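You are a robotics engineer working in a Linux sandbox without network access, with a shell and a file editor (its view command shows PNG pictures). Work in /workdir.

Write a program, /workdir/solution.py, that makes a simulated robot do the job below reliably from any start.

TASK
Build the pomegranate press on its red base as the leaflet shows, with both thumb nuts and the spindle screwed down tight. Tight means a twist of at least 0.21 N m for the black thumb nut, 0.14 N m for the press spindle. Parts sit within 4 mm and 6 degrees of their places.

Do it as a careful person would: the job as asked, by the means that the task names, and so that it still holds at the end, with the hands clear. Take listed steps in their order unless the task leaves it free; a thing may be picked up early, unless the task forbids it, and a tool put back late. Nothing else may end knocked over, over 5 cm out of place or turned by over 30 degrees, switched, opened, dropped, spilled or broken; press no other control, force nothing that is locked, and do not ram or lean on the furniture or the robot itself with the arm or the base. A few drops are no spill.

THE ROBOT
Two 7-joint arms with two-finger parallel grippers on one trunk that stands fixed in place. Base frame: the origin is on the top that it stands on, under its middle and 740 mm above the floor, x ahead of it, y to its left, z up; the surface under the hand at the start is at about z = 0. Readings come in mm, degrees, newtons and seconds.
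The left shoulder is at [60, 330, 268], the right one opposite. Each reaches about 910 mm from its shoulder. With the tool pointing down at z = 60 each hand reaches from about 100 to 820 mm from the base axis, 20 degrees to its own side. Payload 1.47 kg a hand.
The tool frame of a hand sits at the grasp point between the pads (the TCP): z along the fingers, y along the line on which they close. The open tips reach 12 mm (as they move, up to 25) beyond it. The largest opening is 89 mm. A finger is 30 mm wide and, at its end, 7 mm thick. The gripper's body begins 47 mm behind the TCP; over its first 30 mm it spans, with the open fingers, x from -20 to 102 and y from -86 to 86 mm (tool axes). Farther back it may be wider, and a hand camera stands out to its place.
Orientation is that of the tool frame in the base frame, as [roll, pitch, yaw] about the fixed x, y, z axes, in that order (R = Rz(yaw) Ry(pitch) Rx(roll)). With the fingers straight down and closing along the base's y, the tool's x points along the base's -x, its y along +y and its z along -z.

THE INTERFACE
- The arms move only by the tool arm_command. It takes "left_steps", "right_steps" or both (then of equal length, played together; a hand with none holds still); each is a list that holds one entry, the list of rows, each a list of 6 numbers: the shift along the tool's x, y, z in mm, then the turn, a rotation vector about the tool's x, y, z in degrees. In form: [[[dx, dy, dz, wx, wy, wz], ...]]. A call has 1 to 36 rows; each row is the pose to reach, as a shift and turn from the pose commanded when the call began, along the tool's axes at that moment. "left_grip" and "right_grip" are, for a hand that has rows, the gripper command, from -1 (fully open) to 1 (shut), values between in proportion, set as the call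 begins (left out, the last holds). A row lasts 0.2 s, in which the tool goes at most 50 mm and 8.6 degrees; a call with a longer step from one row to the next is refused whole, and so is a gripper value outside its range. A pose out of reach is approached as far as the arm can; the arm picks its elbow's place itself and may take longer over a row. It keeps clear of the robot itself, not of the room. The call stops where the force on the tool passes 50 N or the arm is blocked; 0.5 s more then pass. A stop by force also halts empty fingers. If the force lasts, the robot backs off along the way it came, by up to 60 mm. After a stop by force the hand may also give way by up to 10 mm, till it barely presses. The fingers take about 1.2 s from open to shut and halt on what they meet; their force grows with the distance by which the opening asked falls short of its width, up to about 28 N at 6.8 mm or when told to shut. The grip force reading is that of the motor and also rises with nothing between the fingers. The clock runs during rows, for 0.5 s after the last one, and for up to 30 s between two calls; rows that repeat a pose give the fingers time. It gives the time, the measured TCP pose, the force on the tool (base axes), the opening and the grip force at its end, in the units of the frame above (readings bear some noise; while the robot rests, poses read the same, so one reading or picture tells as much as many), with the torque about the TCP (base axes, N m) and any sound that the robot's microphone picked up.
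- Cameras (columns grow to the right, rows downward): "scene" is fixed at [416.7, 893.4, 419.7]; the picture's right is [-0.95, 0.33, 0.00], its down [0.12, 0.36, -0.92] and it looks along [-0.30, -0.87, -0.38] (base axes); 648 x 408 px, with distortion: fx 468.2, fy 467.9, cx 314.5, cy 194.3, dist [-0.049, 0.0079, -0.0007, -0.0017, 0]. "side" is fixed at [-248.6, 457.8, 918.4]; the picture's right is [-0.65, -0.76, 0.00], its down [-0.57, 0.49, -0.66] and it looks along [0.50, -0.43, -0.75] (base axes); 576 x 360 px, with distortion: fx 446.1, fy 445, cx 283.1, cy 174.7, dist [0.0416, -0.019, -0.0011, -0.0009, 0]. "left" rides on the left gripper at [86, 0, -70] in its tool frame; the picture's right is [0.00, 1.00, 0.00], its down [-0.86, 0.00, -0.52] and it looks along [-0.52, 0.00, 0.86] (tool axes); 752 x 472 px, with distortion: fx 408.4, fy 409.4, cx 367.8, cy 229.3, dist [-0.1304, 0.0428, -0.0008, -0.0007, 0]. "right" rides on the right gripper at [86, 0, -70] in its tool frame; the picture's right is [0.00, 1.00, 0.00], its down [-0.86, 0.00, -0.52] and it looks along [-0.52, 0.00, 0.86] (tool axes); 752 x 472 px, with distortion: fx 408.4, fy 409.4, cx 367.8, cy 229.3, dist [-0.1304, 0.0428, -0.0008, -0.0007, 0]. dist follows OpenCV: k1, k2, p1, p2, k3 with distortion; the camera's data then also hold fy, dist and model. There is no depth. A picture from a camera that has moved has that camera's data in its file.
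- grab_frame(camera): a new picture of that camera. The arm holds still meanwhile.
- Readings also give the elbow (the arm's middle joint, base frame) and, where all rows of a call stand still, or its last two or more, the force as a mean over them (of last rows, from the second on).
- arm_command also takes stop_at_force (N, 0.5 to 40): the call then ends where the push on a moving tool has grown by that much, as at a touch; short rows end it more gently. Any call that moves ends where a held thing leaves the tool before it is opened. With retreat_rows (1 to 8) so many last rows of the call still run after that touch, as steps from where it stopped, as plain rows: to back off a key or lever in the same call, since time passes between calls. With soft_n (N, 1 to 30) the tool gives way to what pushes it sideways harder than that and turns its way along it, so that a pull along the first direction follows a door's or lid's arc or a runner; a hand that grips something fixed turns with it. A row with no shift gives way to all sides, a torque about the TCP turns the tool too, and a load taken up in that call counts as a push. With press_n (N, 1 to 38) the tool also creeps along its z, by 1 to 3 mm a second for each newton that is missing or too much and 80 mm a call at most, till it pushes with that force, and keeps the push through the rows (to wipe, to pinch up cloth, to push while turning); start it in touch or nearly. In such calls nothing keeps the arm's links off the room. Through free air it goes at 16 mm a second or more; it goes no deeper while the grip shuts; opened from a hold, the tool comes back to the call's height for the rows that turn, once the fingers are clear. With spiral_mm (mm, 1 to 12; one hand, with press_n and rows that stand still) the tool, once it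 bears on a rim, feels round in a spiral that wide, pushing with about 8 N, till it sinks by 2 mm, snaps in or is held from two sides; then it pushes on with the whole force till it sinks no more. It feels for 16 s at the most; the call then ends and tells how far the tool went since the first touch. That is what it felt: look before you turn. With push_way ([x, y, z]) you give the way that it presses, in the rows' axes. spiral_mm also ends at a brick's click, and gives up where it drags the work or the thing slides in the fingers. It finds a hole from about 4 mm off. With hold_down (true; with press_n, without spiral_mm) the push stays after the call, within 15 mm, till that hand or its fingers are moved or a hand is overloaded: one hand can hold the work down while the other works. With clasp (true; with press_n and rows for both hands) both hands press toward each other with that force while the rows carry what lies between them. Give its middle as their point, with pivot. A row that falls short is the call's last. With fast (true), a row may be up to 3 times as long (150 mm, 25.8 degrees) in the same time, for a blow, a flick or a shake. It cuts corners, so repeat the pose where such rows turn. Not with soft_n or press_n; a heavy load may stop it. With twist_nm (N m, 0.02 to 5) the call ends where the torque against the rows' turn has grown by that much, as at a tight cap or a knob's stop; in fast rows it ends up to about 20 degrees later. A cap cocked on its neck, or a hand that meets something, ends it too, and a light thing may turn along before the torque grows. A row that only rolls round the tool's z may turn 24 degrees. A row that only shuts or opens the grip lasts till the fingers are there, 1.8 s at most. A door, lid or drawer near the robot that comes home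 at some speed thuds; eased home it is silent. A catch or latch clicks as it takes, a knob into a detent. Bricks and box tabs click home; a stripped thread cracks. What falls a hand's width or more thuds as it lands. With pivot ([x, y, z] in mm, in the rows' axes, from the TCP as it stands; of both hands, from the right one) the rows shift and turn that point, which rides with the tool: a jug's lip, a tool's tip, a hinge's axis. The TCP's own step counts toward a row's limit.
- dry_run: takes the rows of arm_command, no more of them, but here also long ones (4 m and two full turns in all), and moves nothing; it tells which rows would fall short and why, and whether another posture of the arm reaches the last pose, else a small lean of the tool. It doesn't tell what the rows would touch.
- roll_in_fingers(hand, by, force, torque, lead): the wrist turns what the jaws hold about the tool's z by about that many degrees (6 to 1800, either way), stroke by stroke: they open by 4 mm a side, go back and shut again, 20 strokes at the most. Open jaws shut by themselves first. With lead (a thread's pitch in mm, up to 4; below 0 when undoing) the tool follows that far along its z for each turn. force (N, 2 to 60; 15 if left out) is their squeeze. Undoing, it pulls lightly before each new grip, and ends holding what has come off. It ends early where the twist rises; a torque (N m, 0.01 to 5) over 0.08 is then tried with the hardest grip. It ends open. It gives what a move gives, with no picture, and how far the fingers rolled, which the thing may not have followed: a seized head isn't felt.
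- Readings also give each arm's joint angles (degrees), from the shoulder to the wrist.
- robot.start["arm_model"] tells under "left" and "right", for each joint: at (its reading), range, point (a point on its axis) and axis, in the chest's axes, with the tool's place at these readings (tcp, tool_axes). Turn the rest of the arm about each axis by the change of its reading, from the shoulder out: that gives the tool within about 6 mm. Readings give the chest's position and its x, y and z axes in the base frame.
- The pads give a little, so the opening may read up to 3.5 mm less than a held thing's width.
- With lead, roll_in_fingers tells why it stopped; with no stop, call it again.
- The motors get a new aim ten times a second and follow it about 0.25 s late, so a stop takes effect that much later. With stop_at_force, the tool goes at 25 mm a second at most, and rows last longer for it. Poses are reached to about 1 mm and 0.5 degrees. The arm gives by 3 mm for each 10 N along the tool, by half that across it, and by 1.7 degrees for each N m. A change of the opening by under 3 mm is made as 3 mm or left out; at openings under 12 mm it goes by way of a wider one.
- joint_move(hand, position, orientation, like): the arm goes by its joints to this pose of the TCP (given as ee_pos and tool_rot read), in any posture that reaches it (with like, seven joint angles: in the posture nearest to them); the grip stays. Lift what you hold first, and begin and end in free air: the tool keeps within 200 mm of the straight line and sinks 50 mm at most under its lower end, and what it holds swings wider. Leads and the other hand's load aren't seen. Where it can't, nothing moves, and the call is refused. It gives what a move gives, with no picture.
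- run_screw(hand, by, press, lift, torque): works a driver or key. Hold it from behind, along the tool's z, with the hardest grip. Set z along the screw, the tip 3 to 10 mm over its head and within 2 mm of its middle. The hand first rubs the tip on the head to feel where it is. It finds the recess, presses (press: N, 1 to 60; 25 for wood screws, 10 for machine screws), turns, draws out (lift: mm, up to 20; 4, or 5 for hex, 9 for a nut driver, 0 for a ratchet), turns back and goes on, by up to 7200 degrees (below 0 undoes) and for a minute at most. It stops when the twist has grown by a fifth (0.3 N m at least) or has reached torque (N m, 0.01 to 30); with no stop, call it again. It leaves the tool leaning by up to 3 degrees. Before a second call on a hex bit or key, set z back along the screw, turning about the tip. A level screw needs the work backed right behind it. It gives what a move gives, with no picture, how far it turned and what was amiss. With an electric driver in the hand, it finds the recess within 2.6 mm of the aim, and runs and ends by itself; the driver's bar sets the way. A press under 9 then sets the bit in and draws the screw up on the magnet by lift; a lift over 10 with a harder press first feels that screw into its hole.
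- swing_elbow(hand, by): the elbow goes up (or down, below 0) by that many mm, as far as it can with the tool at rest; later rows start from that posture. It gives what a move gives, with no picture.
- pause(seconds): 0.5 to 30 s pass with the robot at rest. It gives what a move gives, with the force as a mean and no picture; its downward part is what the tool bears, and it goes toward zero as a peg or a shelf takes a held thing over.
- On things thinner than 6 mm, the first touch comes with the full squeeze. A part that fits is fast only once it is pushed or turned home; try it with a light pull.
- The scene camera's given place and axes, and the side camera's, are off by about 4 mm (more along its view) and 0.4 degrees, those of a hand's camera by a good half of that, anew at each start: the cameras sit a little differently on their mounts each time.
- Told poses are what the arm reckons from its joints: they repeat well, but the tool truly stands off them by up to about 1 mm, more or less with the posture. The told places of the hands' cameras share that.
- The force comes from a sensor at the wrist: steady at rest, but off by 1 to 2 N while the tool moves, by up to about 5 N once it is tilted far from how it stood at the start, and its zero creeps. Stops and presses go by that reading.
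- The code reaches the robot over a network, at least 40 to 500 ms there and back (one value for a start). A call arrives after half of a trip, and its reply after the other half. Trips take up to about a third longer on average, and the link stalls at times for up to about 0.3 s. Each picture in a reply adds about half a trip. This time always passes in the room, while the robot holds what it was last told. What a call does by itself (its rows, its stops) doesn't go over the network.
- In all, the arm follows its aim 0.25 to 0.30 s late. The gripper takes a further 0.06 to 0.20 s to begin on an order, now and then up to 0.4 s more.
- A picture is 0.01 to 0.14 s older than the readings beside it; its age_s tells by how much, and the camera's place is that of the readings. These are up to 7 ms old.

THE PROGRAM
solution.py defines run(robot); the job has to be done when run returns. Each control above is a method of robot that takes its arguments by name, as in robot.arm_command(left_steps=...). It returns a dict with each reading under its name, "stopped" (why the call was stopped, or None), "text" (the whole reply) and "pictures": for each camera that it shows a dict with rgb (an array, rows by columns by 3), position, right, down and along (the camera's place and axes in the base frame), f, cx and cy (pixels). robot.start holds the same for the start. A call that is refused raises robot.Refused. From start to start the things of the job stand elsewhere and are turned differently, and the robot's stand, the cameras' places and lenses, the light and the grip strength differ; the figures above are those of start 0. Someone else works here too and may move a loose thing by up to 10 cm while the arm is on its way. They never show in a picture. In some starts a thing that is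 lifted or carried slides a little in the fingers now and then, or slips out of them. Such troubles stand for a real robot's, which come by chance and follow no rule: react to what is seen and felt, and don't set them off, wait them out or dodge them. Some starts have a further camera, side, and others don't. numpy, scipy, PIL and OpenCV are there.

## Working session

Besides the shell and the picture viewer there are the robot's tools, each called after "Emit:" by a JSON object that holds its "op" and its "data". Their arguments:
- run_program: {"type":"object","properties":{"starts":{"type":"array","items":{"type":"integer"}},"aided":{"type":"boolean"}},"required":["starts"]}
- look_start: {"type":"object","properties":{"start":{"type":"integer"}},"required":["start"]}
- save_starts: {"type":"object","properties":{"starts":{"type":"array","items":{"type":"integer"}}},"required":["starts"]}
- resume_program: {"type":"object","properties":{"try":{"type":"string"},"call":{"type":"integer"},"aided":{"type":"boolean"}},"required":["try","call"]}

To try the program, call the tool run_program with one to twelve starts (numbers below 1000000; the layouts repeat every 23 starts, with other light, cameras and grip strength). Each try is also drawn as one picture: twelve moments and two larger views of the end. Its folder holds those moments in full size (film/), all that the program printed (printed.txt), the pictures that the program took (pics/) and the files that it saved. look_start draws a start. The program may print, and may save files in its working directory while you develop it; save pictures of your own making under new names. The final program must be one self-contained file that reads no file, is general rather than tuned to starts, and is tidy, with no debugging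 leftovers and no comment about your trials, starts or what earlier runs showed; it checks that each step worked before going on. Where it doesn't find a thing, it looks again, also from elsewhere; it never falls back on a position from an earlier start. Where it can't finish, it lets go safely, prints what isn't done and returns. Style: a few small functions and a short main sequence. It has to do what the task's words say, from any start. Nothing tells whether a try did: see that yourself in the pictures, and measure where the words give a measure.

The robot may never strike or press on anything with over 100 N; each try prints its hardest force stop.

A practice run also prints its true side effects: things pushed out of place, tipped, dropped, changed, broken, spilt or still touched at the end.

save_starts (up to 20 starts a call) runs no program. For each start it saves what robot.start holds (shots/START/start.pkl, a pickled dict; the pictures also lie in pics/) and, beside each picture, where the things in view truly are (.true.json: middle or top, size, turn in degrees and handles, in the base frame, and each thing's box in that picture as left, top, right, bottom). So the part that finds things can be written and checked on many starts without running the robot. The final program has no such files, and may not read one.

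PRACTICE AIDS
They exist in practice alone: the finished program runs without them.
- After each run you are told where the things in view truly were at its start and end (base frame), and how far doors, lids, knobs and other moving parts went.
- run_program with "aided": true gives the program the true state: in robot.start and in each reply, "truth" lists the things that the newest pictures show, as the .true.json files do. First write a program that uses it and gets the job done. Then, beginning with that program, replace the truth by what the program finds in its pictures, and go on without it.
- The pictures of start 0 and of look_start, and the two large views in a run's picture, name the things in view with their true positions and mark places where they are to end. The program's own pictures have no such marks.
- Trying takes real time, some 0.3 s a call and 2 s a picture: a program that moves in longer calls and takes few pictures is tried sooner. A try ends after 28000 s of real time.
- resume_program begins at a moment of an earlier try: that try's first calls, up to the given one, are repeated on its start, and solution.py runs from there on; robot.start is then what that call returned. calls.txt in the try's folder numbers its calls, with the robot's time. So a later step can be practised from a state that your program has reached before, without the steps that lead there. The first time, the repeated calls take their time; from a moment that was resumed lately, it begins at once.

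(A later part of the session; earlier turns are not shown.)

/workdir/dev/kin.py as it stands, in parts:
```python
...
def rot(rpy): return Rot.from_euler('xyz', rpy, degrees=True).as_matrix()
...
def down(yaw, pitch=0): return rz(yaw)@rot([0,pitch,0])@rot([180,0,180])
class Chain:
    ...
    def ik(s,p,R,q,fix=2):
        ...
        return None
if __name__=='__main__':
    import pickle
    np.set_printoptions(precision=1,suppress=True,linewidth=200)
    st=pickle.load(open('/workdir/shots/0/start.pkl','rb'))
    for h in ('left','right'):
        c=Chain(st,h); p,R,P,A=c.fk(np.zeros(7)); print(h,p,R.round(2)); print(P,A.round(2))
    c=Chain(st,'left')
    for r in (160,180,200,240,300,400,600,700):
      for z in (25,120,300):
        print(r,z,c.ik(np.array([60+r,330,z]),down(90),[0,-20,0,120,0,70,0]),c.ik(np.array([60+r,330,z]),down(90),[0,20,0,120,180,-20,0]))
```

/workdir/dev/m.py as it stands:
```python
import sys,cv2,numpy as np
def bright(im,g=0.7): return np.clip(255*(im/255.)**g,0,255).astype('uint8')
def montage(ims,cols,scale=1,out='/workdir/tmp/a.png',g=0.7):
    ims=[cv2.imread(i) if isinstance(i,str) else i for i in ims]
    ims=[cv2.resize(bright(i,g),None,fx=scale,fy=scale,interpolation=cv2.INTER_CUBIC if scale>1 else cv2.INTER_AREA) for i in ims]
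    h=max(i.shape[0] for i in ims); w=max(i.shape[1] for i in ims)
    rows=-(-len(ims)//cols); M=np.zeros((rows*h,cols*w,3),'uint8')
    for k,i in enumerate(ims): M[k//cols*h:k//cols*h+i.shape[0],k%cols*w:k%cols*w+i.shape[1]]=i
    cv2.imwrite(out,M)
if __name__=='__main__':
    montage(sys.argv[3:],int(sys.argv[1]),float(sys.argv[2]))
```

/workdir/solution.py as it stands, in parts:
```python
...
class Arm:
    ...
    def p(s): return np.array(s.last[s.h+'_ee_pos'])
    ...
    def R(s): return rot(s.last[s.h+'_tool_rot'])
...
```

```bash
cd /workdir; cat > dev/cam.py <<'E'
import json,cv2,numpy as np
class Cam:
    def __init__(s,d,img=None):
        s.d=d; s.p=np.array(d['position'],float); s.R=np.array([d['right'],d['down'],d['along']],float)
        s.K=np.array([[d['f'],0,d['cx']],[0,d['fy'],d['cy']],[0,0,1]]); s.D=np.array(d['dist'],float); s.img=img
    def proj(s,X):
        X=np.asarray(X,float); c=(X-s.p)@s.R.T; x=c[...,0]/c[...,2]; y=c[...,1]/c[...,2]; r=np.minimum(x*x+y*y,3)
        k1,k2,p1,p2,k3=s.D; g=1+r*(k1+r*(k2+r*k3))
        return np.stack([s.K[0,0]*(x*g+2*p1*x*y+p2*(r+2*x*x))+s.K[0,2],s.K[1,1]*(y*g+p1*(r+2*y*y)+2*p2*x*y)+s.K[1,2]],-1)
    def ray(s,uv):
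        n=cv2.undistortPointsIter(np.array(uv,float).reshape(-1,1,2),s.K,s.D,None,None,(3,50,1e-9)).reshape(-1,2)
        d=np.c_[n,np.ones(len(n))]@s.R; return d/np.linalg.norm(d,axis=1)[:,None]
    def hit(s,uv,axis,val):
        d=s.ray(uv); return s.p+d*((val-s.p[axis])/d[:,axis])[:,None]
    def plane(s,o,a,b,w,h,res):
        u,v=np.meshgrid((np.arange(int(w/res))*res-w/2),(np.arange(int(h/res))*res-h/2))
        uv=s.proj(np.array(o)+u[...,None]*np.array(a)+v[...,None]*np.array(b)).astype('float32')
        return cv2.remap(s.img,uv[...,0],uv[...,1],cv2.INTER_CUBIC)
def load(f):
    f=f.rsplit('.',1)[0] if f.endswith(('.png','.json')) else f
    return Cam(json.load(open(f+'.json')),cv2.imread(f+'.png'))
def grid(im,w,h,res,step,o=(0,0),sg=(1,1)):
    im=np.clip(255*(im/255.)**0.7,0,255).astype('uint8')
    for x in np.arange(-int(w/2/step)*step,w/2,step):
        i=int((x+w/2)/res); im[::4,i]=(0,255,0); cv2.putText(im,str(int(o[0]+sg[0]*x)),(i+1,10),0,.35,(255,0,0))
    for y in np.arange(-int(h/2/step)*step,h/2,step):
        i=int((y+h/2)/res); im[i,::4]=(0,255,0); cv2.putText(im,str(int(o[1]+sg[1]*y)),(0,i-1),0,.35,(255,0,0))
    return im
E
python3 - <<'E'
import sys; sys.path.insert(0,'/workdir/dev')
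from cam import *
out=[]
for n in ('005','012','015','020'):
    c=load(f'/workdir/runs/004_start7/pics/{n}_right')
    w=240 if n=='005' else 200
    out.append(grid(c.plane([330,200,430],[-1,0,0],[0,0,-1],w,280,.4),w,280,.4,20,(0,-100)))
cv2.imwrite('/workdir/tmp/a.png',np.hstack(out))
E
```

```text
(no output)
```

View /workdir/tmp/a.png

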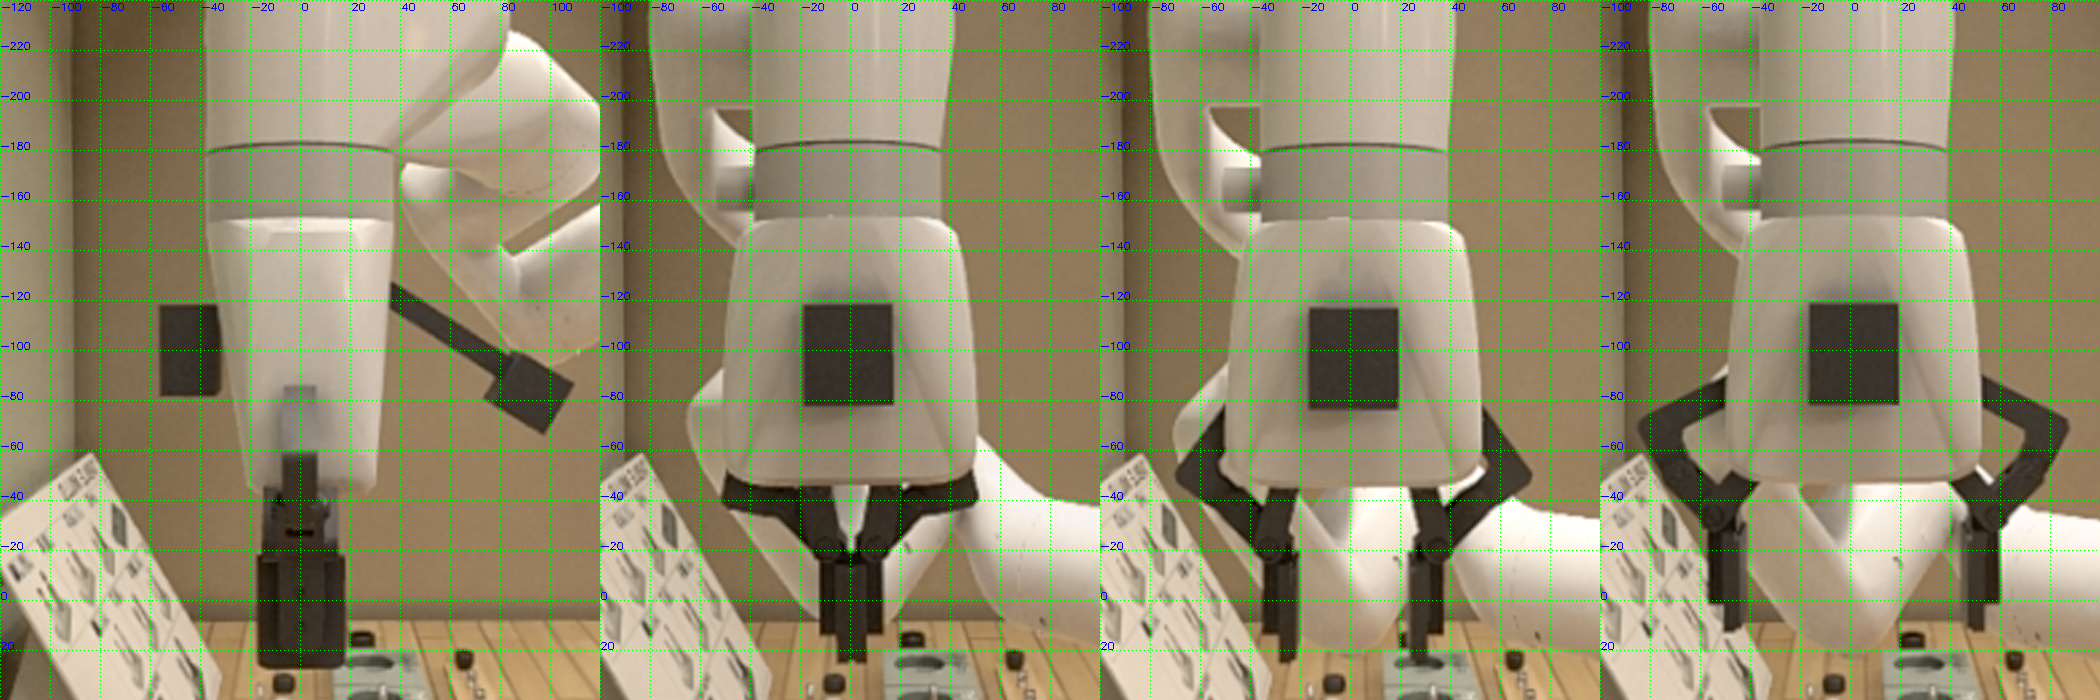

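```bash
cd /workdir; python3 - <<'E'
s=open('/workdir/dev/kin.py').read()
s=s[:s.index("if __name__")]
s+='''
np.set_printoptions(precision=1,suppress=True,linewidth=200)
def run(robot):
    C={h:Chain(robot.start,h) for h in ('left','right')}
    def show(tag,h,r):
        print(tag,r['t'],r[h+'_ee_pos'],r[h+'_tool_rot'],r[h+'_joint angles'],r['stopped'],[l for l in r['text'].split('\\n') if not l.startswith(('left_','right_','t:','chest'))])
    def jm(h,p,R,q0,fix=2):
        q=C[h].ik(np.array(p,float),R,q0,fix); print('want',p,q)
        try:
            r=robot.joint_move(hand=h,position=list(p),orientation=list(Rot.from_matrix(R).as_euler('xyz',degrees=True)),like=list(q)); show('  jm',h,r); return r
        except robot.Refused as e: print('  refused',e)
    def cmd(h,rows,**k):
        r=robot.arm_command(**{h+'_steps':[rows]},**k); show('  cmd',h,r); return r
    def campos(h,r):
        p=robot.grab_frame(camera=h)['pictures'][h]; R=rot(r[h+'_tool_rot'])
        print('  cam',(R.T@(p['position']-np.array(r[h+'_ee_pos']))).round(2).tolist(),(R.T@p['along']).round(4).tolist(),(R.T@p['right']).round(4).tolist())
    def dry(h,rows): print('  dry',robot.dry_run(**{h+'_steps':[rows]})['text'])
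    campos('left',robot.start)
    r=jm('left',[300,300,280],down(30),[0,-20,0,120,0,70,-150]); campos('left',r)
    for i in range(3): r=cmd('left',[[0]*6])
    for i in range(3): r=cmd('left',[[0.5,0,0,0,0,0]])
    for i in range(2): r=cmd('left',[[0,0,0,0,0,0]]*4)
    campos('left',r)
    r=jm('left',[300,300,280],down(180),[0,-20,0,120,0,70,0]); campos('left',r)
    r=jm('left',[300,300,280],down(0),[0,-20,0,120,165,-70,0],4)
    if r is None:
        r=jm('left',[300,300,150],down(90),[0,-20,0,120,0,70,-90])
        r=jm('left',[300,300,150],down(0),[0,-20,0,120,165,-70,0],4)
    campos('left',r)
    r=jm('left',[213,285,150],down(148),[0,-20,0,120,165,-70,0],4)
    dry('left',[[0,0,50,0,0,0],[0,0,80,0,0,0],[0,0,110,0,0,0]])
    r=jm('left',[213,285,150],down(148),[0,-20,0,120,-165,-70,0],4)
    dry('left',[[0,0,50,0,0,0],[0,0,80,0,0,0],[0,0,110,0,0,0]])
    r=jm('left',[213,285,150],down(-32),[0,-20,0,120,-165,-70,0],4)
    dry('left',[[0,0,50,0,0,0],[0,0,80,0,0,0],[0,0,110,0,0,0]])
    r=jm('left',[219,395,150],down(180),[0,-20,0,120,-165,-70,0],4)
    dry('left',[[0,0,50,0,0,0],[0,0,80,0,0,0],[0,0,110,0,0,0]])
    r=jm('left',[256,90,300],down(90),[30,-20,0,120,-165,-70,0],4)
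    cmd('left',[[0,0,0,0,0,20*i] for i in range(1,5)])
    cmd('left',[[0,0,0,0,0,-20*i] for i in range(1,10)])
    r=jm('left',[300,400,300],down(90),[0,-20,0,120,-165,-70,0],4)
    r=jm('right',[256,90,300],down(-30),[60,-20,0,120,0,70,-90]); campos('right',r)
    cmd('right',[[0,0,0,0,0,20*i] for i in range(1,10)])
    cmd('right',[[0,0,0,0,0,-20*i] for i in range(1,10)])
    r=jm('right',[270,-330,200],down(90),[0,-20,0,120,0,70,90])
    dry('right',[[0,0,50,0,0,0],[0,0,80,0,0,0],[0,0,110,0,0,0]])
    r=jm('right',[270,-330,200],down(180),[0,-20,0,120,0,70,0])
    dry('right',[[0,0,50,0,0,0],[0,0,80,0,0,0],[0,0,110,0,0,0]])
'''
open('/workdir/solution.py','w').write(s)
E
```

```text
(no output)
```

Emit:
{"op": "run_program", "data": {"starts": [7]}}

```text
start 7: the program ran to its end; ended at 55 s after 36 calls; force stops 0; side effects: none; picture: runs/005_start7/film.png
truly, at the start (base frame, mm): red press base middle [256.0, 90.0, 97.0], turned -101.0 degrees; steel juice beaker middle [99.0, -224.0, 26.0], turned -173.0 degrees; black spacer middle [376.0, -198.0, 42.0], turned 178.0 degrees; brass spacer middle [372.0, -304.0, 48.0], turned 178.0 degrees; black spacer middle [374.0, -251.0, 42.0], turned 178.0 degrees; brass spacer middle [370.0, -357.0, 48.0], turned 178.0 degrees; funnel bridge middle [257.0, 358.0, 18.0], turned -32.0 degrees; white drip spout middle [276.0, -214.0, 34.0], turned 178.0 degrees; seed basket middle [95.0, 77.0, 25.0], turned 151.0 degrees; wooden plunger middle [90.0, 161.0, 17.0], turned -177.0 degrees; red crossbar middle [213.0, 285.0, 21.0], turned -32.0 degrees; black thumb nut middle [375.0, 212.0, 9.0], turned 177.0 degrees; black thumb nut middle [376.0, 77.0, 9.0], turned 177.0 degrees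; press spindle middle [271.0, -329.0, 46.0], turned -92.0 degrees; steel mill crown middle [365.0, 500.0, 25.0], turned -180.0 degrees; leaflet middle [518.0, 153.0, 133.0], turned -93.0 degrees
truly, at the end (base frame, mm): red press base middle [256.0, 90.0, 97.0], turned -101.0 degrees; steel juice beaker middle [99.0, -224.0, 26.0], turned -173.0 degrees; black spacer middle [376.0, -198.0, 42.0], turned 178.0 degrees; brass spacer middle [372.0, -304.0, 48.0], turned 178.0 degrees; black spacer middle [374.0, -251.0, 42.0], turned 178.0 degrees; brass spacer middle [370.0, -357.0, 48.0], turned 178.0 degrees; funnel bridge middle [257.0, 358.0, 18.0], turned -32.0 degrees; white drip spout middle [276.0, -214.0, 34.0], turned 178.0 degrees; seed basket middle [95.0, 77.0, 25.0], turned 151.0 degrees; wooden plunger middle [90.0, 161.0, 17.0], turned -177.0 degrees; red crossbar middle [213.0, 285.0, 21.0], turned -32.0 degrees; black thumb nut middle [375.0, 212.0, 9.0], turned 177.0 degrees; black thumb nut middle [376.0, 77.0, 9.0], turned 177.0 degrees; press spindle middle [271.0, -329.0, 46.0], turned -92.0 degrees; press parts board middle [313.0, -275.0, 20.0], turned -92.0 degrees; steel mill crown middle [270.0, 500.0, 25.0], turned -180.0 degrees
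002, 1.0, 0.0001]
want [213, 285, 150] [ 52.5 -29.3 -24.7 155.6 165.  -52.3 187.9]
  jm 23.4 [212.9, 285.1, 149.6] [-180.0, -0.1, -32.1] [31.7, -26.1, -10.8, 155.2, 173.9, -50.6, 173.7] None []
  dry every row is in reach
want [213, 285, 150] [ -19.8  -29.3   24.7  155.6 -165.   -52.3  140.8]
  refused it found no way there; nothing moved
  dry every row is in reach
want [213, 285, 150] [ -19.8  -29.3   24.7  155.7 -165.   -52.3  -39.2]
  refused it found no way there; nothing moved
  dry every row is in reach
want [219, 395, 150] [ -59.8  -26.6   26.9  153.5 -165.   -51.6  135.1]
  refused it found no way there; nothing moved
  dry every row is in reach
want [256, 90, 300] [ -33.2  -15.5   70.2  109.5 -165.   -76.3  122.7]
  jm 32.1 [255.6, 90.2, 300.2] [-180.0, -0.2, -90.0] [-36.2, -18.5, 70.3, 110.0, -161.9, -77.1, 119.0] None []
  cmd 33.5 [256.4, 90.2, 300.2] [180.0, 0.1, -170.4] [-15.8, -7.7, 60.3, 109.0, -173.1, -74.8, 52.1] None ["left joints allow a turn about the tool's z of: [230.0, -170.0]"]
  cmd 36.0 [256.3, 90.5, 299.3] [179.9, -0.2, 2.1] [-60.1, -53.4, 62.1, 115.1, -134.5, -94.7, 175.5] None ['left hand out of reach, approached as far as the arm can: row 9 (row 9: joint 6, 7 at its end (1 is at the shoulder); short by 1.0 mm and 8.0 degrees)', "left joints allow a turn about the tool's z of: [360.0, 0.0]"]
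want [300, 400, 300] [ -73.   -22.6   41.   121.3 -165.   -76.5   52.2]
  jm 39.2 [299.8, 400.0, 300.2] [179.9, 0.2, -90.0] [-71.7, -22.2, 40.3, 121.3, -165.7, -76.4, 53.1] None []
want [256, 90, 300] [ 65.   -3.1   0.  108.6   0.   74.5 -85. ]
  jm 41.9 [256.7, 89.8, 300.4] [179.9, 0.0, 149.9] [63.9, -3.2, 1.0, 108.6, 0.1, 74.5, -85.1] None []
  cam [84.84, -0.28, -71.0] [-0.5158, 0.001, 0.8567] [-0.0005, 1.0, -0.0015]
  cmd 45.4 [255.6, 90.2, 300.4] [179.9, 0.0, -30.0] [55.9, -3.0, 8.8, 108.4, 0.5, 74.7, 94.7] None ["right joints allow a turn about the tool's z of: [80.0, -270.0]"]
  cmd 47.9 [255.8, 90.0, 299.9] [179.8, 0.0, 150.3] [56.6, -3.3, 8.2, 108.8, 0.5, 74.3, -85.7] None ["right joints allow a turn about the tool's z of: [260.0, -90.0]"]
want [270, -330, 200] [ -0.  -56.8   0.  163.7   0.   73.   90. ]
  jm 52.1 [270.5, -330.0, 200.0] [-179.9, 0.2, -90.2] [-1.6, -56.8, 1.2, 163.7, 1.2, 73.0, 88.9] None []
  dry every row is in reach
want [270, -330, 200] [ -0.  -56.8   0.  163.7   0.   73.   -0. ]
  jm 54.8 [270.2, -330.1, 199.6] [-179.9, 0.1, 0.2] [-0.1, -56.7, -0.1, 163.7, 0.0, 73.0, -0.3] None []
  dry every row is in reach
```

```bash
cd /workdir; cut -c1-330 runs/005_start7/printed.txt
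```

```text
  cam [85.48, -1.3, -69.55] [-0.5174, 0.0009, 0.8558] [0.0001, 1.0, -0.001]
want [300, 300, 280] [   7.1  -48.5    0.   147.1    0.    81.4 -142.9]
  jm 2.6 [300.2, 299.9, 279.4] [179.9, 0.1, -150.2] [7.4, -48.4, 0.0, 147.1, -0.2, 81.3, -142.8] None []
  cam [85.96, -1.28, -69.85] [-0.5169, 0.0006, 0.856] [-0.0003, 1.0, -0.0011]
  cmd 3.6 [300.2, 299.9, 279.8] [-180.0, 0.1, -150.2] [7.5, -48.5, -0.1, 147.1, -0.2, 81.3, -142.8] None ["left joints allow a turn about the tool's z of: [130.0, -360.0]"]
  cmd 4.4 [300.2, 299.9, 279.8] [-180.0, 0.1, -150.2] [7.5, -48.4, -0.1, 147.1, -0.2, 81.3, -142.8] None ["left joints allow a turn about the tool's z of: [130.0, -360.0]"]
  cmd 5.3 [300.2, 299.9, 279.8] [-180.0, 0.1, -150.2] [7.5, -48.4, -0.1, 147.1, -0.2, 81.3, -142.8] None ["left joints allow a turn about the tool's z of: [130.0, -360.0]"]
  cmd 6.1 [300.2, 299.9, 279.8] [-180.0, 0.1, -150.2] [7.5, -48.4, -0.1, 147.1, -0.2, 81.3, -142.8] None ["left joints allow a turn about the tool's z of: [130.0, -360.0]"]
  cmd 7.0 [299.3, 299.5, 279.8] [-180.0, 0.2, -150.2] [7.5, -48.8, -0.1, 147.3, -0.2, 81.4, -142.8] None ["left joints allow a turn about the tool's z of: [130.0, -360.0]"]
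  cmd 7.8 [299.4, 299.5, 279.7] [-180.0, 0.1, -150.2] [7.5, -48.7, -0.1, 147.3, -0.2, 81.4, -142.8] None ["left joints allow a turn about the tool's z of: [130.0, -360.0]"]
  cmd 9.2 [299.4, 299.5, 279.8] [-180.0, 0.1, -150.2] [7.5, -48.7, -0.1, 147.3, -0.2, 81.4, -142.8] None ["left joints allow a turn about the tool's z of: [130.0, -360.0]"]
  cmd 10.7 [299.4, 299.5, 279.8] [-180.0, 0.1, -150.2] [7.5, -48.7, -0.1, 147.3, -0.2, 81.4, -142.8] None ["left joints allow a turn about the tool's z of: [130.0, -360.0]"]
  cam [86.05, -0.55, -69.55] [-0.5179, 0.0007, 0.8554] [-0.0009, 1.0, -0.0013]
want [300, 300, 280] [  7.1 -48.4   0.  147.1   0.   81.3   7.1]
  jm 14.6 [300.1, 300.0, 279.9] [-179.9, 0.0, 0.2] [6.6, -48.4, 0.4, 147.1, 0.2, 81.4, 7.0] None []
  cam [85.6, 0.78, -69.5] [-0.518, -0.0016, 0.8553] [-0.0012, 1.0, 0.0012]
want [300, 300, 280] [ 60.9 -23.3 -38.8 125.8 165.  -73.3  28.8]
  jm 19.5 [300.1, 300.1, 280.1] [179.8, 0.1, -179.9] [59.9, -23.0, -38.0, 125.8, 165.3, -73.2, 28.5] None []
  cam [85.58, -0.81, -69.55] [-0.5163, -0.0001, 0.8564] [-0.0002, 1.0, 0.0001]
want [213, 285, 150] [ 52.5 -29.3 -24.7 155.6 165.  -52.3 187.9]
  jm 23.4 [212.9, 285.1, 149.6] [-180.0, -0.1, -32.1] [31.7, -26.1, -10.8, 155.2, 173.9, -50.6, 173.7] None []
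  dry every row is in reach
want [213, 285, 150] [ -19.8  -29.3   24.7  155.6 -165.   -52.3  140.8]
  refused it found no way there; nothing moved
  dry every row is in reach
want [213, 285, 150] [ -19.8  -29.3   24.7  155.7 -165.   -52.3  -39.2]
  refused it found no way there; nothing moved
  dry every row is in reach
want [219, 395, 150] [ -59.8  -26.6   26.9  153.5 -165.   -51.6  135.1]
  refused it found no way there; nothing moved
  dry every row is in reach
want [256, 90, 300] [ -33.2  -15.5   70.2  109.5 -165.   -76.3  122.7]
  jm 32.1 [255.6, 90.2, 300.2] [-180.0, -0.2, -90.0] [-36.2, -18.5, 70.3, 110.0, -161.9, -77.1, 119.0] None []
  cmd 33.5 [256.4, 90.2, 300.2] [180.0, 0.1, -170.4] [-15.8, -7.7, 60.3, 109.0, -173.1, -74.8, 52.1] None ["left joints allow a turn about the tool's z of: [230.0, -170.0]"]
  cmd 36.0 [256.3, 90.5, 299.3] [179.9, -0.2, 2.1] [-60.1, -53.4, 62.1, 115.1, -134.5, -94.7, 175.5] None ['left hand out of reach, approached as far as the arm can: row 9 (row 9: joint 6, 7 at its end (1 is at the shoulder); short by 1.0 mm and 8.0 degrees)', "left joints allow a turn about the tool's z of: [360.0, 0.0]"]
want [300, 400, 300] [ -73.   -22.6   41.   121.3 -165.   -76.5   52.2]
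  jm 39.2 [299.8, 400.0, 300.2] [179.9, 0.2, -90.0] [-71.7, -22.2, 40.3, 121.3, -165.7, -76.4, 53.1] None []
want [256, 90, 300] [ 65.   -3.1   0.  108.6   0.   74.5 -85. ]
  jm 41.9 [256.7, 89.8, 300.4] [179.9, 0.0, 149.9] [63.9, -3.2, 1.0, 108.6, 0.1, 74.5, -85.1] None []
  cam [84.84, -0.28, -71.0] [-0.5158, 0.001, 0.8567] [-0.0005, 1.0, -0.0015]
  cmd 45.4 [255.6, 90.2, 300.4] [179.9, 0.0, -30.0] [55.9, -3.0, 8.8, 108.4, 0.5, 74.7, 94.7] None ["right joints allow a turn about the tool's z of: [80.0, -270.0]"]
  cmd 47.9 [255.8, 90.0, 299.9] [179.8, 0.0, 150.3] [56.6, -3.3, 8.2, 108.8, 0.5, 74.3, -85.7] None ["right joints allow a turn about the tool's z of: [260.0, -90.0]"]
want [270, -330, 200] [ -0.  -56.8   0.  163.7   0.   73.   90. ]
  jm 52.1 [270.5, -330.0, 200.0] [-179.9, 0.2, -90.2] [-1.6, -56.8, 1.2, 163.7, 1.2, 73.0, 88.9] None []
  dry every row is in reach
want [270, -330, 200] [ -0.  -56.8   0.  163.7   0.   73.   -0. ]
  jm 54.8 [270.2, -330.1, 199.6] [-179.9, 0.1, 0.2] [-0.1, -56.7, -0.1, 163.7, 0.0, 73.0, -0.3] None []
  dry every row is in reach
```

```bash
cd /workdir; python3 - <<'E'
s=open('/workdir/dev/kin.py').read()
s=s[:s.index("if __name__")]
s+='''
import pickle
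def wrap(a): return (a+180)%360-180
def run(robot):
    C={h:Chain(robot.start,h) for h in ('left','right')}
    T={}
    for t in robot.start['truth']: T.setdefault(t['name'],[]).append(t)
    log=[]
    def jm(h,p,R):
        c=C[h]; d=np.array(p)-c.pt[0]; az=np.degrees(np.arctan2(d[1],d[0]))*c.ax[0,2]
        q=c.ik(np.array(p,float),R,[az,-20,0,120,0,70,0]); q[6]=np.clip(wrap(q[6]),-172,172)
        try:
            r=robot.joint_move(hand=h,position=list(p),orientation=list(Rot.from_matrix(R).as_euler('xyz',degrees=True)),like=list(q)); return r
        except robot.Refused as e: print('  refused',e,p,q)
    def shot(h,tag,grip=None):
        if grip is not None: robot.arm_command(**{h+'_steps':[[[0]*6]],h+'_grip':grip})
        r=robot.pause(seconds=0.5); p=robot.grab_frame(camera=h)['pictures'][h]
        log.append(dict(tag=tag,hand=h,pic=p,pos=r[h+'_ee_pos'],rpy=r[h+'_tool_rot'],w=r[h+'_grip_width'],q=r[h+'_joint angles']))
    def view(h,tag,at,yaw,z,lean=0):
        R=down(yaw,lean); cam=R@[86,0,-70]; al=R@[-.517,0,.856]
        cz=z+cam[2]; p=np.array(at)-al*(cz-at[2])/-al[2]-cam
        if jm(h,p,R): shot(h,tag)
    b=np.r_[T['red press base'][0]['centre'][:2],16]
    jm('right',[350,-330,330],down(90))
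    for yaw,z,lean in [(0,300,25),(0,260,0),(60,260,0),(120,260,0),(180,260,0),(240,260,0),(90,400,25),(180,350,25)]:
        view('left','base',b,yaw,z,lean)
    for g in (-1,-.5,0,.5,1,-1): shot('left','grip',g)
    for n in ('red crossbar','funnel bridge'):
        c=np.array(T[n][0]['centre'])
        for yaw,z,lean in [(90,300,25),(180,130,0),(100,130,0)]: view('left',n,c,yaw,z,lean); 
    jm('left',[350,330,330],down(-90))
    c=np.array(T['steel juice beaker'][0]['centre']); 
    jm('left',[c[0]+50,c[1]+50,330],down(180))
    for yaw,z,lean in [(180,300,25),(180,130,0),(270,130,0)]: view('left','beaker',c,yaw,z,lean)
    jm('left',[c[0]+50,c[1]+50,330],down(180))
    jm('left',[350,430,330],down(-90))
    for yaw,z,lean in [(0,300,25),(0,260,0),(-60,260,0),(120,260,0),(180,260,0),(240,260,0),(90,400,25),(180,350,25)]:
        view('right','base',b,yaw,z,lean)
    for g in (-1,0,1,-1): shot('right','grip',g)
    for n in ('seed basket','wooden plunger'):
        c=np.array(T[n][0]['centre']); view('right',n,c,90,300,0); view('right',n,c,90,130,0); view('right',n,c,90,300,0)
    c=np.array(T['white drip spout'][0]['centre']); 
    view('right','board',c+[30,-50,0],180,300,25)
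    for yaw,z,lean in [(180,130,0),(270,130,0)]: view('right','spout',c,yaw,z,lean)
    c=np.array(T['press spindle'][0]['centre']); 
    for yaw,z,lean in [(180,130,0),(270,130,0)]: view('right','spindle',c,yaw,z,lean)
    c=np.array(T['black spacer'][0]['centre']); 
    view('right','spacer',c+[0,-40,30],180,150,0)
    view('right','spacer',c+[0,-40,30],180,200,20)
    pickle.dump(dict(log=log,truth=T),open('log.pkl','wb'))
'''
open('/workdir/solution.py','w').write(s)
E
```

```text
(no output)
```

Emit:
{"op": "run_program", "data": {"starts": [10], "aided": true}}

```text
start 10: the program crashed; ended at 117 s after 92 calls; force stops 0; side effects: none; picture: runs/006_start10/film.png
truly, at the start (base frame, mm): red press base middle [375.0, 130.0, 97.0], turned -90.0 degrees; steel juice beaker middle [146.0, -74.0, 26.0], turned -156.0 degrees; black spacer middle [484.0, -221.0, 42.0], turned 176.0 degrees; brass spacer middle [477.0, -327.0, 48.0], turned 176.0 degrees; black spacer middle [481.0, -274.0, 42.0], turned 176.0 degrees; brass spacer middle [474.0, -380.0, 48.0], turned 176.0 degrees; funnel bridge middle [393.0, 411.0, 18.0], turned -1.0 degrees; white drip spout middle [383.0, -235.0, 34.0], turned 176.0 degrees; seed basket middle [202.0, 58.0, 25.0], turned 176.0 degrees; wooden plunger middle [199.0, 187.0, 17.0], turned 142.0 degrees; red crossbar middle [392.0, 326.0, 21.0], turned -1.0 degrees; black thumb nut middle [475.0, 206.0, 9.0], turned -166.0 degrees; black thumb nut middle [481.0, 105.0, 9.0], turned -168.0 degrees; press spindle middle [376.0, -350.0, 46.0], turned -94.0 degrees; leaflet middle [614.0, 88.0, 133.0], turned -90.0 degrees; bar rest middle [393.0, 371.0, 7.0], turned -1.0 degrees
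truly, at the end (base frame, mm): red press base middle [375.0, 130.0, 97.0], turned -90.0 degrees; steel juice beaker middle [146.0, -74.0, 26.0], turned -156.0 degrees; black spacer middle [484.0, -221.0, 42.0], turned 176.0 degrees; brass spacer middle [477.0, -327.0, 48.0], turned 176.0 degrees; black spacer middle [481.0, -274.0, 42.0], turned 176.0 degrees; brass spacer middle [474.0, -380.0, 48.0], turned 176.0 degrees; funnel bridge middle [393.0, 411.0, 18.0], turned -1.0 degrees; white drip spout middle [383.0, -235.0, 34.0], turned 176.0 degrees; seed basket middle [202.0, 58.0, 25.0], turned 176.0 degrees; wooden plunger middle [199.0, 187.0, 17.0], turned 142.0 degrees; red crossbar middle [392.0, 326.0, 21.0], turned -1.0 degrees; black thumb nut middle [475.0, 206.0, 9.0], turned -166.0 degrees; black thumb nut middle [481.0, 105.0, 9.0], turned -168.0 degrees; press spindle middle [376.0, -350.0, 46.0], turned -94.0 degrees; leaflet middle [614.0, 88.0, 133.0], turned -90.0 degrees; bar rest middle [393.0, 371.0, 7.0], turned -1.0 degrees
Traceback (most recent call last):
  File "solution.py", line 65, in run
    view('right','base',b,yaw,z,lean)
    ~~~~^^^^^^^^^^^^^^^^^^^^^^^^^^^^^
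  File "solution.py", line 49, in view
    if jm(h,p,R): shot(h,tag)
       ~~^^^^^^^
  File "solution.py", line 38, in jm
    q=c.ik(np.array(p,float),R,[az,-20,0,120,0,70,0]); q[6]=np.clip(wrap(q[6]),-172,172)
                                                                         ~^^^
TypeError: 'NoneType' object is not subscriptable
```

```bash
cd /workdir; python3 - <<'E'
s=open('/workdir/solution.py').read()
s=s.replace("; q[6]=np.clip","\n        if q is None: return None\n        q[6]=np.clip")
open('/workdir/solution.py','w').write(s)
E
cp solution.py dev/collect.py
```

```text
(no output)
```

Emit:
{"op": "run_program", "data": {"starts": [15,10], "aided": true}}

```text
start 15: the program ran to its end; ended at 197 s after 147 calls; force stops 0; side effects: none; picture: runs/007_start15/film.png
truly, at the start (base frame, mm): red press base middle [254.0, 115.0, 97.0], turned -81.0 degrees; steel juice beaker middle [173.0, -119.0, 26.0], turned -164.0 degrees; black spacer middle [365.0, -197.0, 42.0], turned -178.0 degrees; brass spacer middle [370.0, -303.0, 48.0], turned -178.0 degrees; black spacer middle [368.0, -250.0, 42.0], turned -178.0 degrees; brass spacer middle [372.0, -356.0, 48.0], turned -178.0 degrees; funnel bridge middle [377.0, 392.0, 18.0], turned -2.0 degrees; white drip spout middle [266.0, -221.0, 34.0], turned -178.0 degrees; seed basket middle [125.0, -9.0, 25.0], turned 165.0 degrees; wooden plunger middle [105.0, 187.0, 17.0], turned 158.0 degrees; red crossbar middle [375.0, 307.0, 21.0], turned -2.0 degrees; black thumb nut middle [384.0, 190.0, 9.0], turned 176.0 degrees; black thumb nut middle [379.0, 67.0, 9.0], turned 173.0 degrees; press spindle middle [271.0, -336.0, 46.0], turned -88.0 degrees; leaflet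 middle [526.0, 8.0, 133.0], turned -89.0 degrees; bar rest middle [376.0, 352.0, 7.0], turned -2.0 degrees
truly, at the end (base frame, mm): red press base middle [254.0, 115.0, 97.0], turned -81.0 degrees; steel juice beaker middle [173.0, -119.0, 26.0], turned -164.0 degrees; black spacer middle [365.0, -197.0, 42.0], turned -178.0 degrees; brass spacer middle [370.0, -303.0, 48.0], turned -178.0 degrees; black spacer middle [368.0, -250.0, 42.0], turned -178.0 degrees; brass spacer middle [372.0, -356.0, 48.0], turned -178.0 degrees; funnel bridge middle [377.0, 392.0, 18.0], turned -2.0 degrees; white drip spout middle [266.0, -221.0, 34.0], turned -178.0 degrees; seed basket middle [125.0, -9.0, 25.0], turned 165.0 degrees; wooden plunger middle [105.0, 187.0, 17.0], turned 158.0 degrees; red crossbar middle [375.0, 307.0, 21.0], turned -2.0 degrees; black thumb nut middle [384.0, 190.0, 9.0], turned 176.0 degrees; black thumb nut middle [379.0, 67.0, 9.0], turned 173.0 degrees; press spindle middle [271.0, -336.0, 46.0], turned -88.0 degrees; press parts board middle [309.0, -280.0, 20.0], turned -88.0 degrees; steel mill crown middle [365.0, 500.0, 25.0], turned 180.0 degrees
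  refused it found no way there; nothing moved [105.         162.47313084 130.        ] [ 8.47891375e+01  1.15485158e+01  0.00000000e+00  1.19739074e+02
 -1.46633394e-03  4.87008998e+01  1.72000000e+02]

start 10: the program ran to its end; ended at 171 s after 146 calls; force stops 0; side effects: none; picture: runs/007_start10/film.png
truly, at the start (base frame, mm): red press base middle [375.0, 130.0, 97.0], turned -90.0 degrees; steel juice beaker middle [146.0, -74.0, 26.0], turned -156.0 degrees; black spacer middle [484.0, -221.0, 42.0], turned 176.0 degrees; brass spacer middle [477.0, -327.0, 48.0], turned 176.0 degrees; black spacer middle [481.0, -274.0, 42.0], turned 176.0 degrees; brass spacer middle [474.0, -380.0, 48.0], turned 176.0 degrees; funnel bridge middle [393.0, 411.0, 18.0], turned -1.0 degrees; white drip spout middle [383.0, -235.0, 34.0], turned 176.0 degrees; seed basket middle [202.0, 58.0, 25.0], turned 176.0 degrees; wooden plunger middle [199.0, 187.0, 17.0], turned 142.0 degrees; red crossbar middle [392.0, 326.0, 21.0], turned -1.0 degrees; black thumb nut middle [475.0, 206.0, 9.0], turned -166.0 degrees; black thumb nut middle [481.0, 105.0, 9.0], turned -168.0 degrees; press spindle middle [376.0, -350.0, 46.0], turned -94.0 degrees; leaflet middle [614.0, 88.0, 133.0], turned -90.0 degrees; bar rest middle [393.0, 371.0, 7.0], turned -1.0 degrees
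truly, at the end (base frame, mm): red press base middle [375.0, 130.0, 97.0], turned -90.0 degrees; steel juice beaker middle [146.0, -74.0, 26.0], turned -156.0 degrees; black spacer middle [484.0, -221.0, 42.0], turned 176.0 degrees; brass spacer middle [477.0, -327.0, 48.0], turned 176.0 degrees; black spacer middle [481.0, -274.0, 42.0], turned 176.0 degrees; brass spacer middle [474.0, -380.0, 48.0], turned 176.0 degrees; funnel bridge middle [393.0, 411.0, 18.0], turned -1.0 degrees; white drip spout middle [383.0, -235.0, 34.0], turned 176.0 degrees; seed basket middle [202.0, 58.0, 25.0], turned 176.0 degrees; wooden plunger middle [199.0, 187.0, 17.0], turned 142.0 degrees; red crossbar middle [392.0, 326.0, 21.0], turned -1.0 degrees; black thumb nut middle [475.0, 206.0, 9.0], turned -166.0 degrees; black thumb nut middle [481.0, 105.0, 9.0], turned -168.0 degrees; press spindle middle [376.0, -350.0, 46.0], turned -94.0 degrees; press parts board middle [419.0, -297.0, 20.0], turned -94.0 degrees; steel mill crown middle [370.0, 500.0, 25.0], turned 180.0 degrees
```

```bash
cd /workdir; ls runs; cat runs/007_start15/printed.txt | cut -c1-200; ls runs/007_start15
```

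```text
003_start0
004_start7
005_start7
006_start10
007_start10
007_start15
  refused it found no way there; nothing moved [105.         162.47313084 130.        ] [ 8.47891375e+01  1.15485158e+01  0.00000000e+00  1.19739074e+02
 -1.46633394e-03  4.87008998e+01  1.72000000e+02]
calls.txt
film
film.png
log.pkl
pics
printed.txt
solution.py
```

```bash
cd /workdir; cat > dev/sheet.py <<'E'
import sys,pickle; sys.path.insert(0,'/workdir/dev')
from m import *
from kin import rot
L=pickle.load(open(sys.argv[1],'rb'))['log']
if len(sys.argv)==2:
  for i,e in enumerate(L):
    R=rot(e['rpy']); p=e['pic']
    print(i,e['tag'],e['hand'],e['pos'],e['rpy'],e['w'],(R.T@(p['position']-np.array(e['pos']))).round(1),(p['position']-np.array(e['pos'])-R@[86,0,-70]).round(1),(R.T@p['along']).round(4))
else:
  montage([L[int(i)]['pic']['rgb'][...,::-1] for i in sys.argv[4:]],int(sys.argv[2]),float(sys.argv[3]))
E
python3 dev/sheet.py runs/007_start15/log.pkl;  python3 dev/sheet.py runs/007_start15/log.pkl 3 0.9 0 3 6 14 15 18 20 21 36 39 41 42
```

```text
0 base left [261.2, 114.5, 299.9] [-179.8, -24.9, 179.7] 88.9 [ 85.6   1.  -69.7] [ 0.2  1.  -0.4] [-0.5164 -0.0011  0.8564]
1 base left [150.4, 115.0, 259.9] [-179.9, -0.1, 179.9] 88.9 [ 85.7   0.9 -69.7] [ 0.3  0.9 -0.3] [-0.5173 -0.0014  0.8559]
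2 base left [202.0, 24.8, 259.9] [179.9, 0.2, -120.1] 88.9 [ 85.    0.9 -69.9] [-0.3  1.3 -0.1] [-5.158e-01 -4.000e-04  8.567e-01]
3 base left [306.0, 25.2, 259.8] [179.9, 0.1, -60.0] 88.9 [ 84.9  -0.1 -69.8] [-0.5  1.  -0.1] [-5.164e-01  4.000e-04  8.564e-01]
4 base left [358.1, 114.8, 260.1] [-179.9, -0.1, 0.0] 88.9 [ 85.2  -0.6 -69.5] [-0.8  0.6 -0.5] [-5.174e-01 -1.000e-04  8.558e-01]
5 base left [305.4, 205.2, 259.7] [-179.8, 0.0, 60.2] 88.9 [ 86.1  -0.4 -69.6] [-0.3  0.3 -0.4] [-5.175e-01 -8.000e-04  8.556e-01]
6 base left [254.2, 111.1, 400.2] [179.8, -24.8, -89.9] 88.9 [ 85.    0.2 -70.1] [-0.2  0.9 -0.3] [-5.165e-01  4.000e-04  8.563e-01]
7 base left [252.5, 115.0, 350.2] [-180.0, -25.0, 0.2] 88.9 [ 85.1  -1.1 -69.9] [-0.8  1.1 -0.5] [-5.175e-01 -2.000e-04  8.558e-01]
8 grip left [252.5, 115.0, 350.2] [-180.0, -25.0, 0.2] 88.9 [ 85.1  -1.1 -69.9] [-0.8  1.1 -0.5] [-5.175e-01 -2.000e-04  8.558e-01]
9 grip left [252.5, 115.0, 350.1] [-180.0, -25.0, 0.2] 66.8 [ 85.1  -1.1 -69.9] [-0.8  1.1 -0.5] [-5.175e-01 -2.000e-04  8.558e-01]
10 grip left [252.5, 115.0, 350.1] [-180.0, -25.0, 0.2] 44.8 [ 85.1  -1.1 -69.9] [-0.8  1.1 -0.5] [-5.175e-01 -2.000e-04  8.558e-01]
11 grip left [252.5, 115.1, 350.1] [-180.0, -25.0, 0.2] 22.0 [ 85.1  -1.  -69.9] [-0.8  1.  -0.5] [-5.174e-01 -1.000e-04  8.558e-01]
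12 grip left [252.5, 115.1, 350.0] [-180.0, -25.0, 0.2] 0.0 [ 85.1  -1.  -69.9] [-0.8  1.  -0.5] [-5.174e-01 -1.000e-04  8.558e-01]
13 grip left [252.5, 115.1, 349.9] [-180.0, -25.0, 0.2] 88.9 [ 85.2  -1.  -69.8] [-0.7  1.  -0.5] [-0.5174  0.      0.8558]
14 red crossbar left [375.0, 314.6, 299.9] [180.0, -25.1, -89.9] 88.9 [ 84.9  -0.  -69.7] [ 0.   0.9 -0.8] [-5.175e-01 -2.000e-04  8.557e-01]
15 red crossbar left [396.5, 306.9, 130.2] [-180.0, 0.2, 0.0] 88.9 [ 85.8  -0.8 -69.7] [-0.2  0.8 -0.3] [-5.181e-01 -2.000e-04  8.553e-01]
16 red crossbar left [378.9, 284.9, 129.8] [-179.9, 0.1, -80.2] 88.9 [ 84.9   0.1 -69.7] [-0.3  1.1 -0.2] [-5.165e-01 -5.000e-04  8.562e-01]
17 funnel bridge left [376.8, 399.8, 299.8] [-179.9, -25.0, -90.2] 88.9 [ 84.8   0.3 -70. ] [-0.3  1.1 -0.5] [-5.168e-01  1.000e-04  8.561e-01]
18 funnel bridge left [401.2, 392.4, 129.9] [-179.8, 0.0, -0.1] 88.9 [ 85.2  -0.6 -69.7] [-0.8  0.6 -0.3] [-5.168e-01  5.000e-04  8.561e-01]
19 funnel bridge left [381.1, 368.8, 129.9] [-179.9, 0.1, -79.9] 88.9 [ 85.    0.2 -69.8] [-0.4  0.9 -0.1] [-5.161e-01 -8.000e-04  8.565e-01]
20 beaker left [165.1, -119.4, 299.9] [180.0, -25.1, 0.1] 88.9 [ 85.3  -0.8 -69.9] [-0.6  0.8 -0.4] [-5.175e-01  5.000e-04  8.557e-01]
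21 beaker left [192.2, -118.9, 129.7] [180.0, -0.1, 0.0] 88.9 [ 85.7  -0.6 -69.9] [-0.3  0.6 -0.1] [-5.183e-01 -5.000e-04  8.552e-01]
22 beaker left [173.3, -99.9, 129.9] [179.9, 0.1, 89.9] 88.9 [ 86.5  -0.4 -69.8] [-0.4  0.5 -0.2] [-5.166e-01 -7.000e-04  8.563e-01]
23 base right [261.2, 114.5, 299.7] [179.9, -24.9, 179.9] 88.9 [ 86.4   0.8 -70.8] [-0.1  0.8  0.9] [-5.159e-01 -4.000e-04  8.567e-01]
24 base right [150.7, 114.9, 259.5] [-179.9, -0.1, 179.9] 88.9 [ 86.4   0.4 -70.9] [-0.4  0.4  0.9] [-5.169e-01 -2.000e-04  8.560e-01]
25 base right [202.3, 204.7, 259.6] [-180.0, 0.1, 120.1] 88.9 [ 86.4  -0.  -71. ] [-0.2  0.3  1. ] [-0.5178 -0.0017  0.8555]
26 base right [305.6, 25.0, 259.8] [-179.7, 0.2, -60.0] 88.9 [ 85.1   0.2 -70.7] [-0.6  0.7  0.7] [-5.166e-01 -4.000e-04  8.562e-01]
27 base right [358.1, 114.6, 260.2] [-179.9, 0.2, 0.0] 88.9 [ 85.1  -0.7 -70.6] [-0.9  0.7  0.6] [-5.180e-01 -1.000e-04  8.554e-01]
28 base right [306.3, 204.9, 260.1] [180.0, 0.1, 60.1] 88.9 [ 85.6  -0.7 -70.3] [-0.8  0.   0.4] [-0.5182 -0.0012  0.8553]
29 base right [253.9, 111.2, 399.8] [-179.9, -24.8, -89.8] 88.9 [ 85.6   0.5 -71.1] [-0.5  0.8  0.8] [-0.5174  0.      0.8557]
30 base right [252.1, 115.2, 349.6] [179.9, -24.9, -0.1] 88.9 [ 85.5  -0.3 -71.2] [-0.9  0.3  0.9] [-5.173e-01  5.000e-04  8.558e-01]
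31 grip right [252.1, 115.2, 349.5] [179.9, -24.9, 0.0] 88.9 [ 85.6  -0.2 -71.3] [-0.9  0.2  1. ] [-5.173e-01  3.000e-04  8.558e-01]
32 grip right [252.1, 115.2, 349.5] [179.9, -24.9, 0.0] 44.8 [ 85.5  -0.2 -71.3] [-1.   0.2  1. ] [-5.172e-01  3.000e-04  8.558e-01]
33 grip right [252.1, 115.2, 349.5] [179.9, -24.9, 0.0] 0.0 [ 85.4  -0.2 -71.2] [-1.   0.2  0.9] [-5.172e-01  3.000e-04  8.558e-01]
34 grip right [251.9, 115.2, 350.0] [179.9, -24.9, 0.0] 88.9 [ 85.5  -0.4 -71.1] [-0.9  0.4  0.8] [-5.174e-01  4.000e-04  8.557e-01]
35 seed basket right [125.0, -131.0, 300.3] [-179.9, 0.2, -90.0] 88.9 [ 85.4   0.4 -70.9] [-0.4  0.6  0.9] [-5.162e-01  6.000e-04  8.564e-01]
36 seed basket right [125.2, -28.8, 129.6] [179.7, 0.0, -90.0] 88.9 [ 85.    0.8 -71. ] [-0.8  1.   1. ] [-0.5174 -0.0014  0.8557]
37 seed basket right [125.2, -131.4, 299.8] [-180.0, 0.1, -90.0] 88.9 [ 85.1   0.4 -70.6] [-0.4  0.9  0.7] [-5.168e-01  4.000e-04  8.561e-01]
38 wooden plunger right [104.5, 59.6, 299.5] [179.9, -0.1, -90.1] 88.9 [ 85.2   0.1 -71. ] [-0.1  0.8  1. ] [-5.159e-01  8.000e-04  8.566e-01]
39 wooden plunger right [104.6, 59.6, 299.4] [179.9, -0.1, -90.1] 88.9 [ 85.1   0.2 -71.1] [-0.2  0.9  1.1] [-0.5159  0.0009  0.8566]
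40 board right [286.6, -271.2, 300.4] [179.8, -24.9, 0.1] 88.9 [ 85.3  -0.5 -71. ] [-1.   0.5  0.6] [-5.171e-01  3.000e-04  8.560e-01]
41 spout right [280.3, -220.8, 129.8] [-180.0, 0.1, 0.1] 88.9 [ 85.3  -0.5 -70.8] [-0.7  0.4  0.9] [-0.517  -0.001   0.8559]
42 spout right [266.1, -207.2, 129.7] [179.9, 0.1, 89.9] 88.9 [ 86.4  -0.3 -70.8] [-0.3  0.4  0.8] [-0.5168 -0.0013  0.8561]
43 spindle right [278.0, -335.9, 129.8] [179.8, -0.2, 0.1] 88.9 [ 84.9  -0.5 -71. ] [-1.1  0.5  1. ] [-5.169e-01 -7.000e-04  8.560e-01]
44 spindle right [271.0, -329.1, 129.6] [179.9, -0.2, 90.0] 88.9 [ 86.   -0.2 -71. ] [-0.2  0.   1. ] [-0.5179 -0.0011  0.8555]
45 spacer right [368.4, -237.0, 149.9] [179.9, 0.0, 0.3] 88.9 [ 85.2  -0.2 -70.7] [-0.8  0.2  0.7] [-5.174e-01 -3.000e-04  8.558e-01]
46 spacer right [352.3, -236.6, 200.0] [-180.0, -20.1, 0.0] 88.9 [ 85.3  -0.5 -70.9] [-1.   0.5  0.6] [-0.517  0.     0.856]
```

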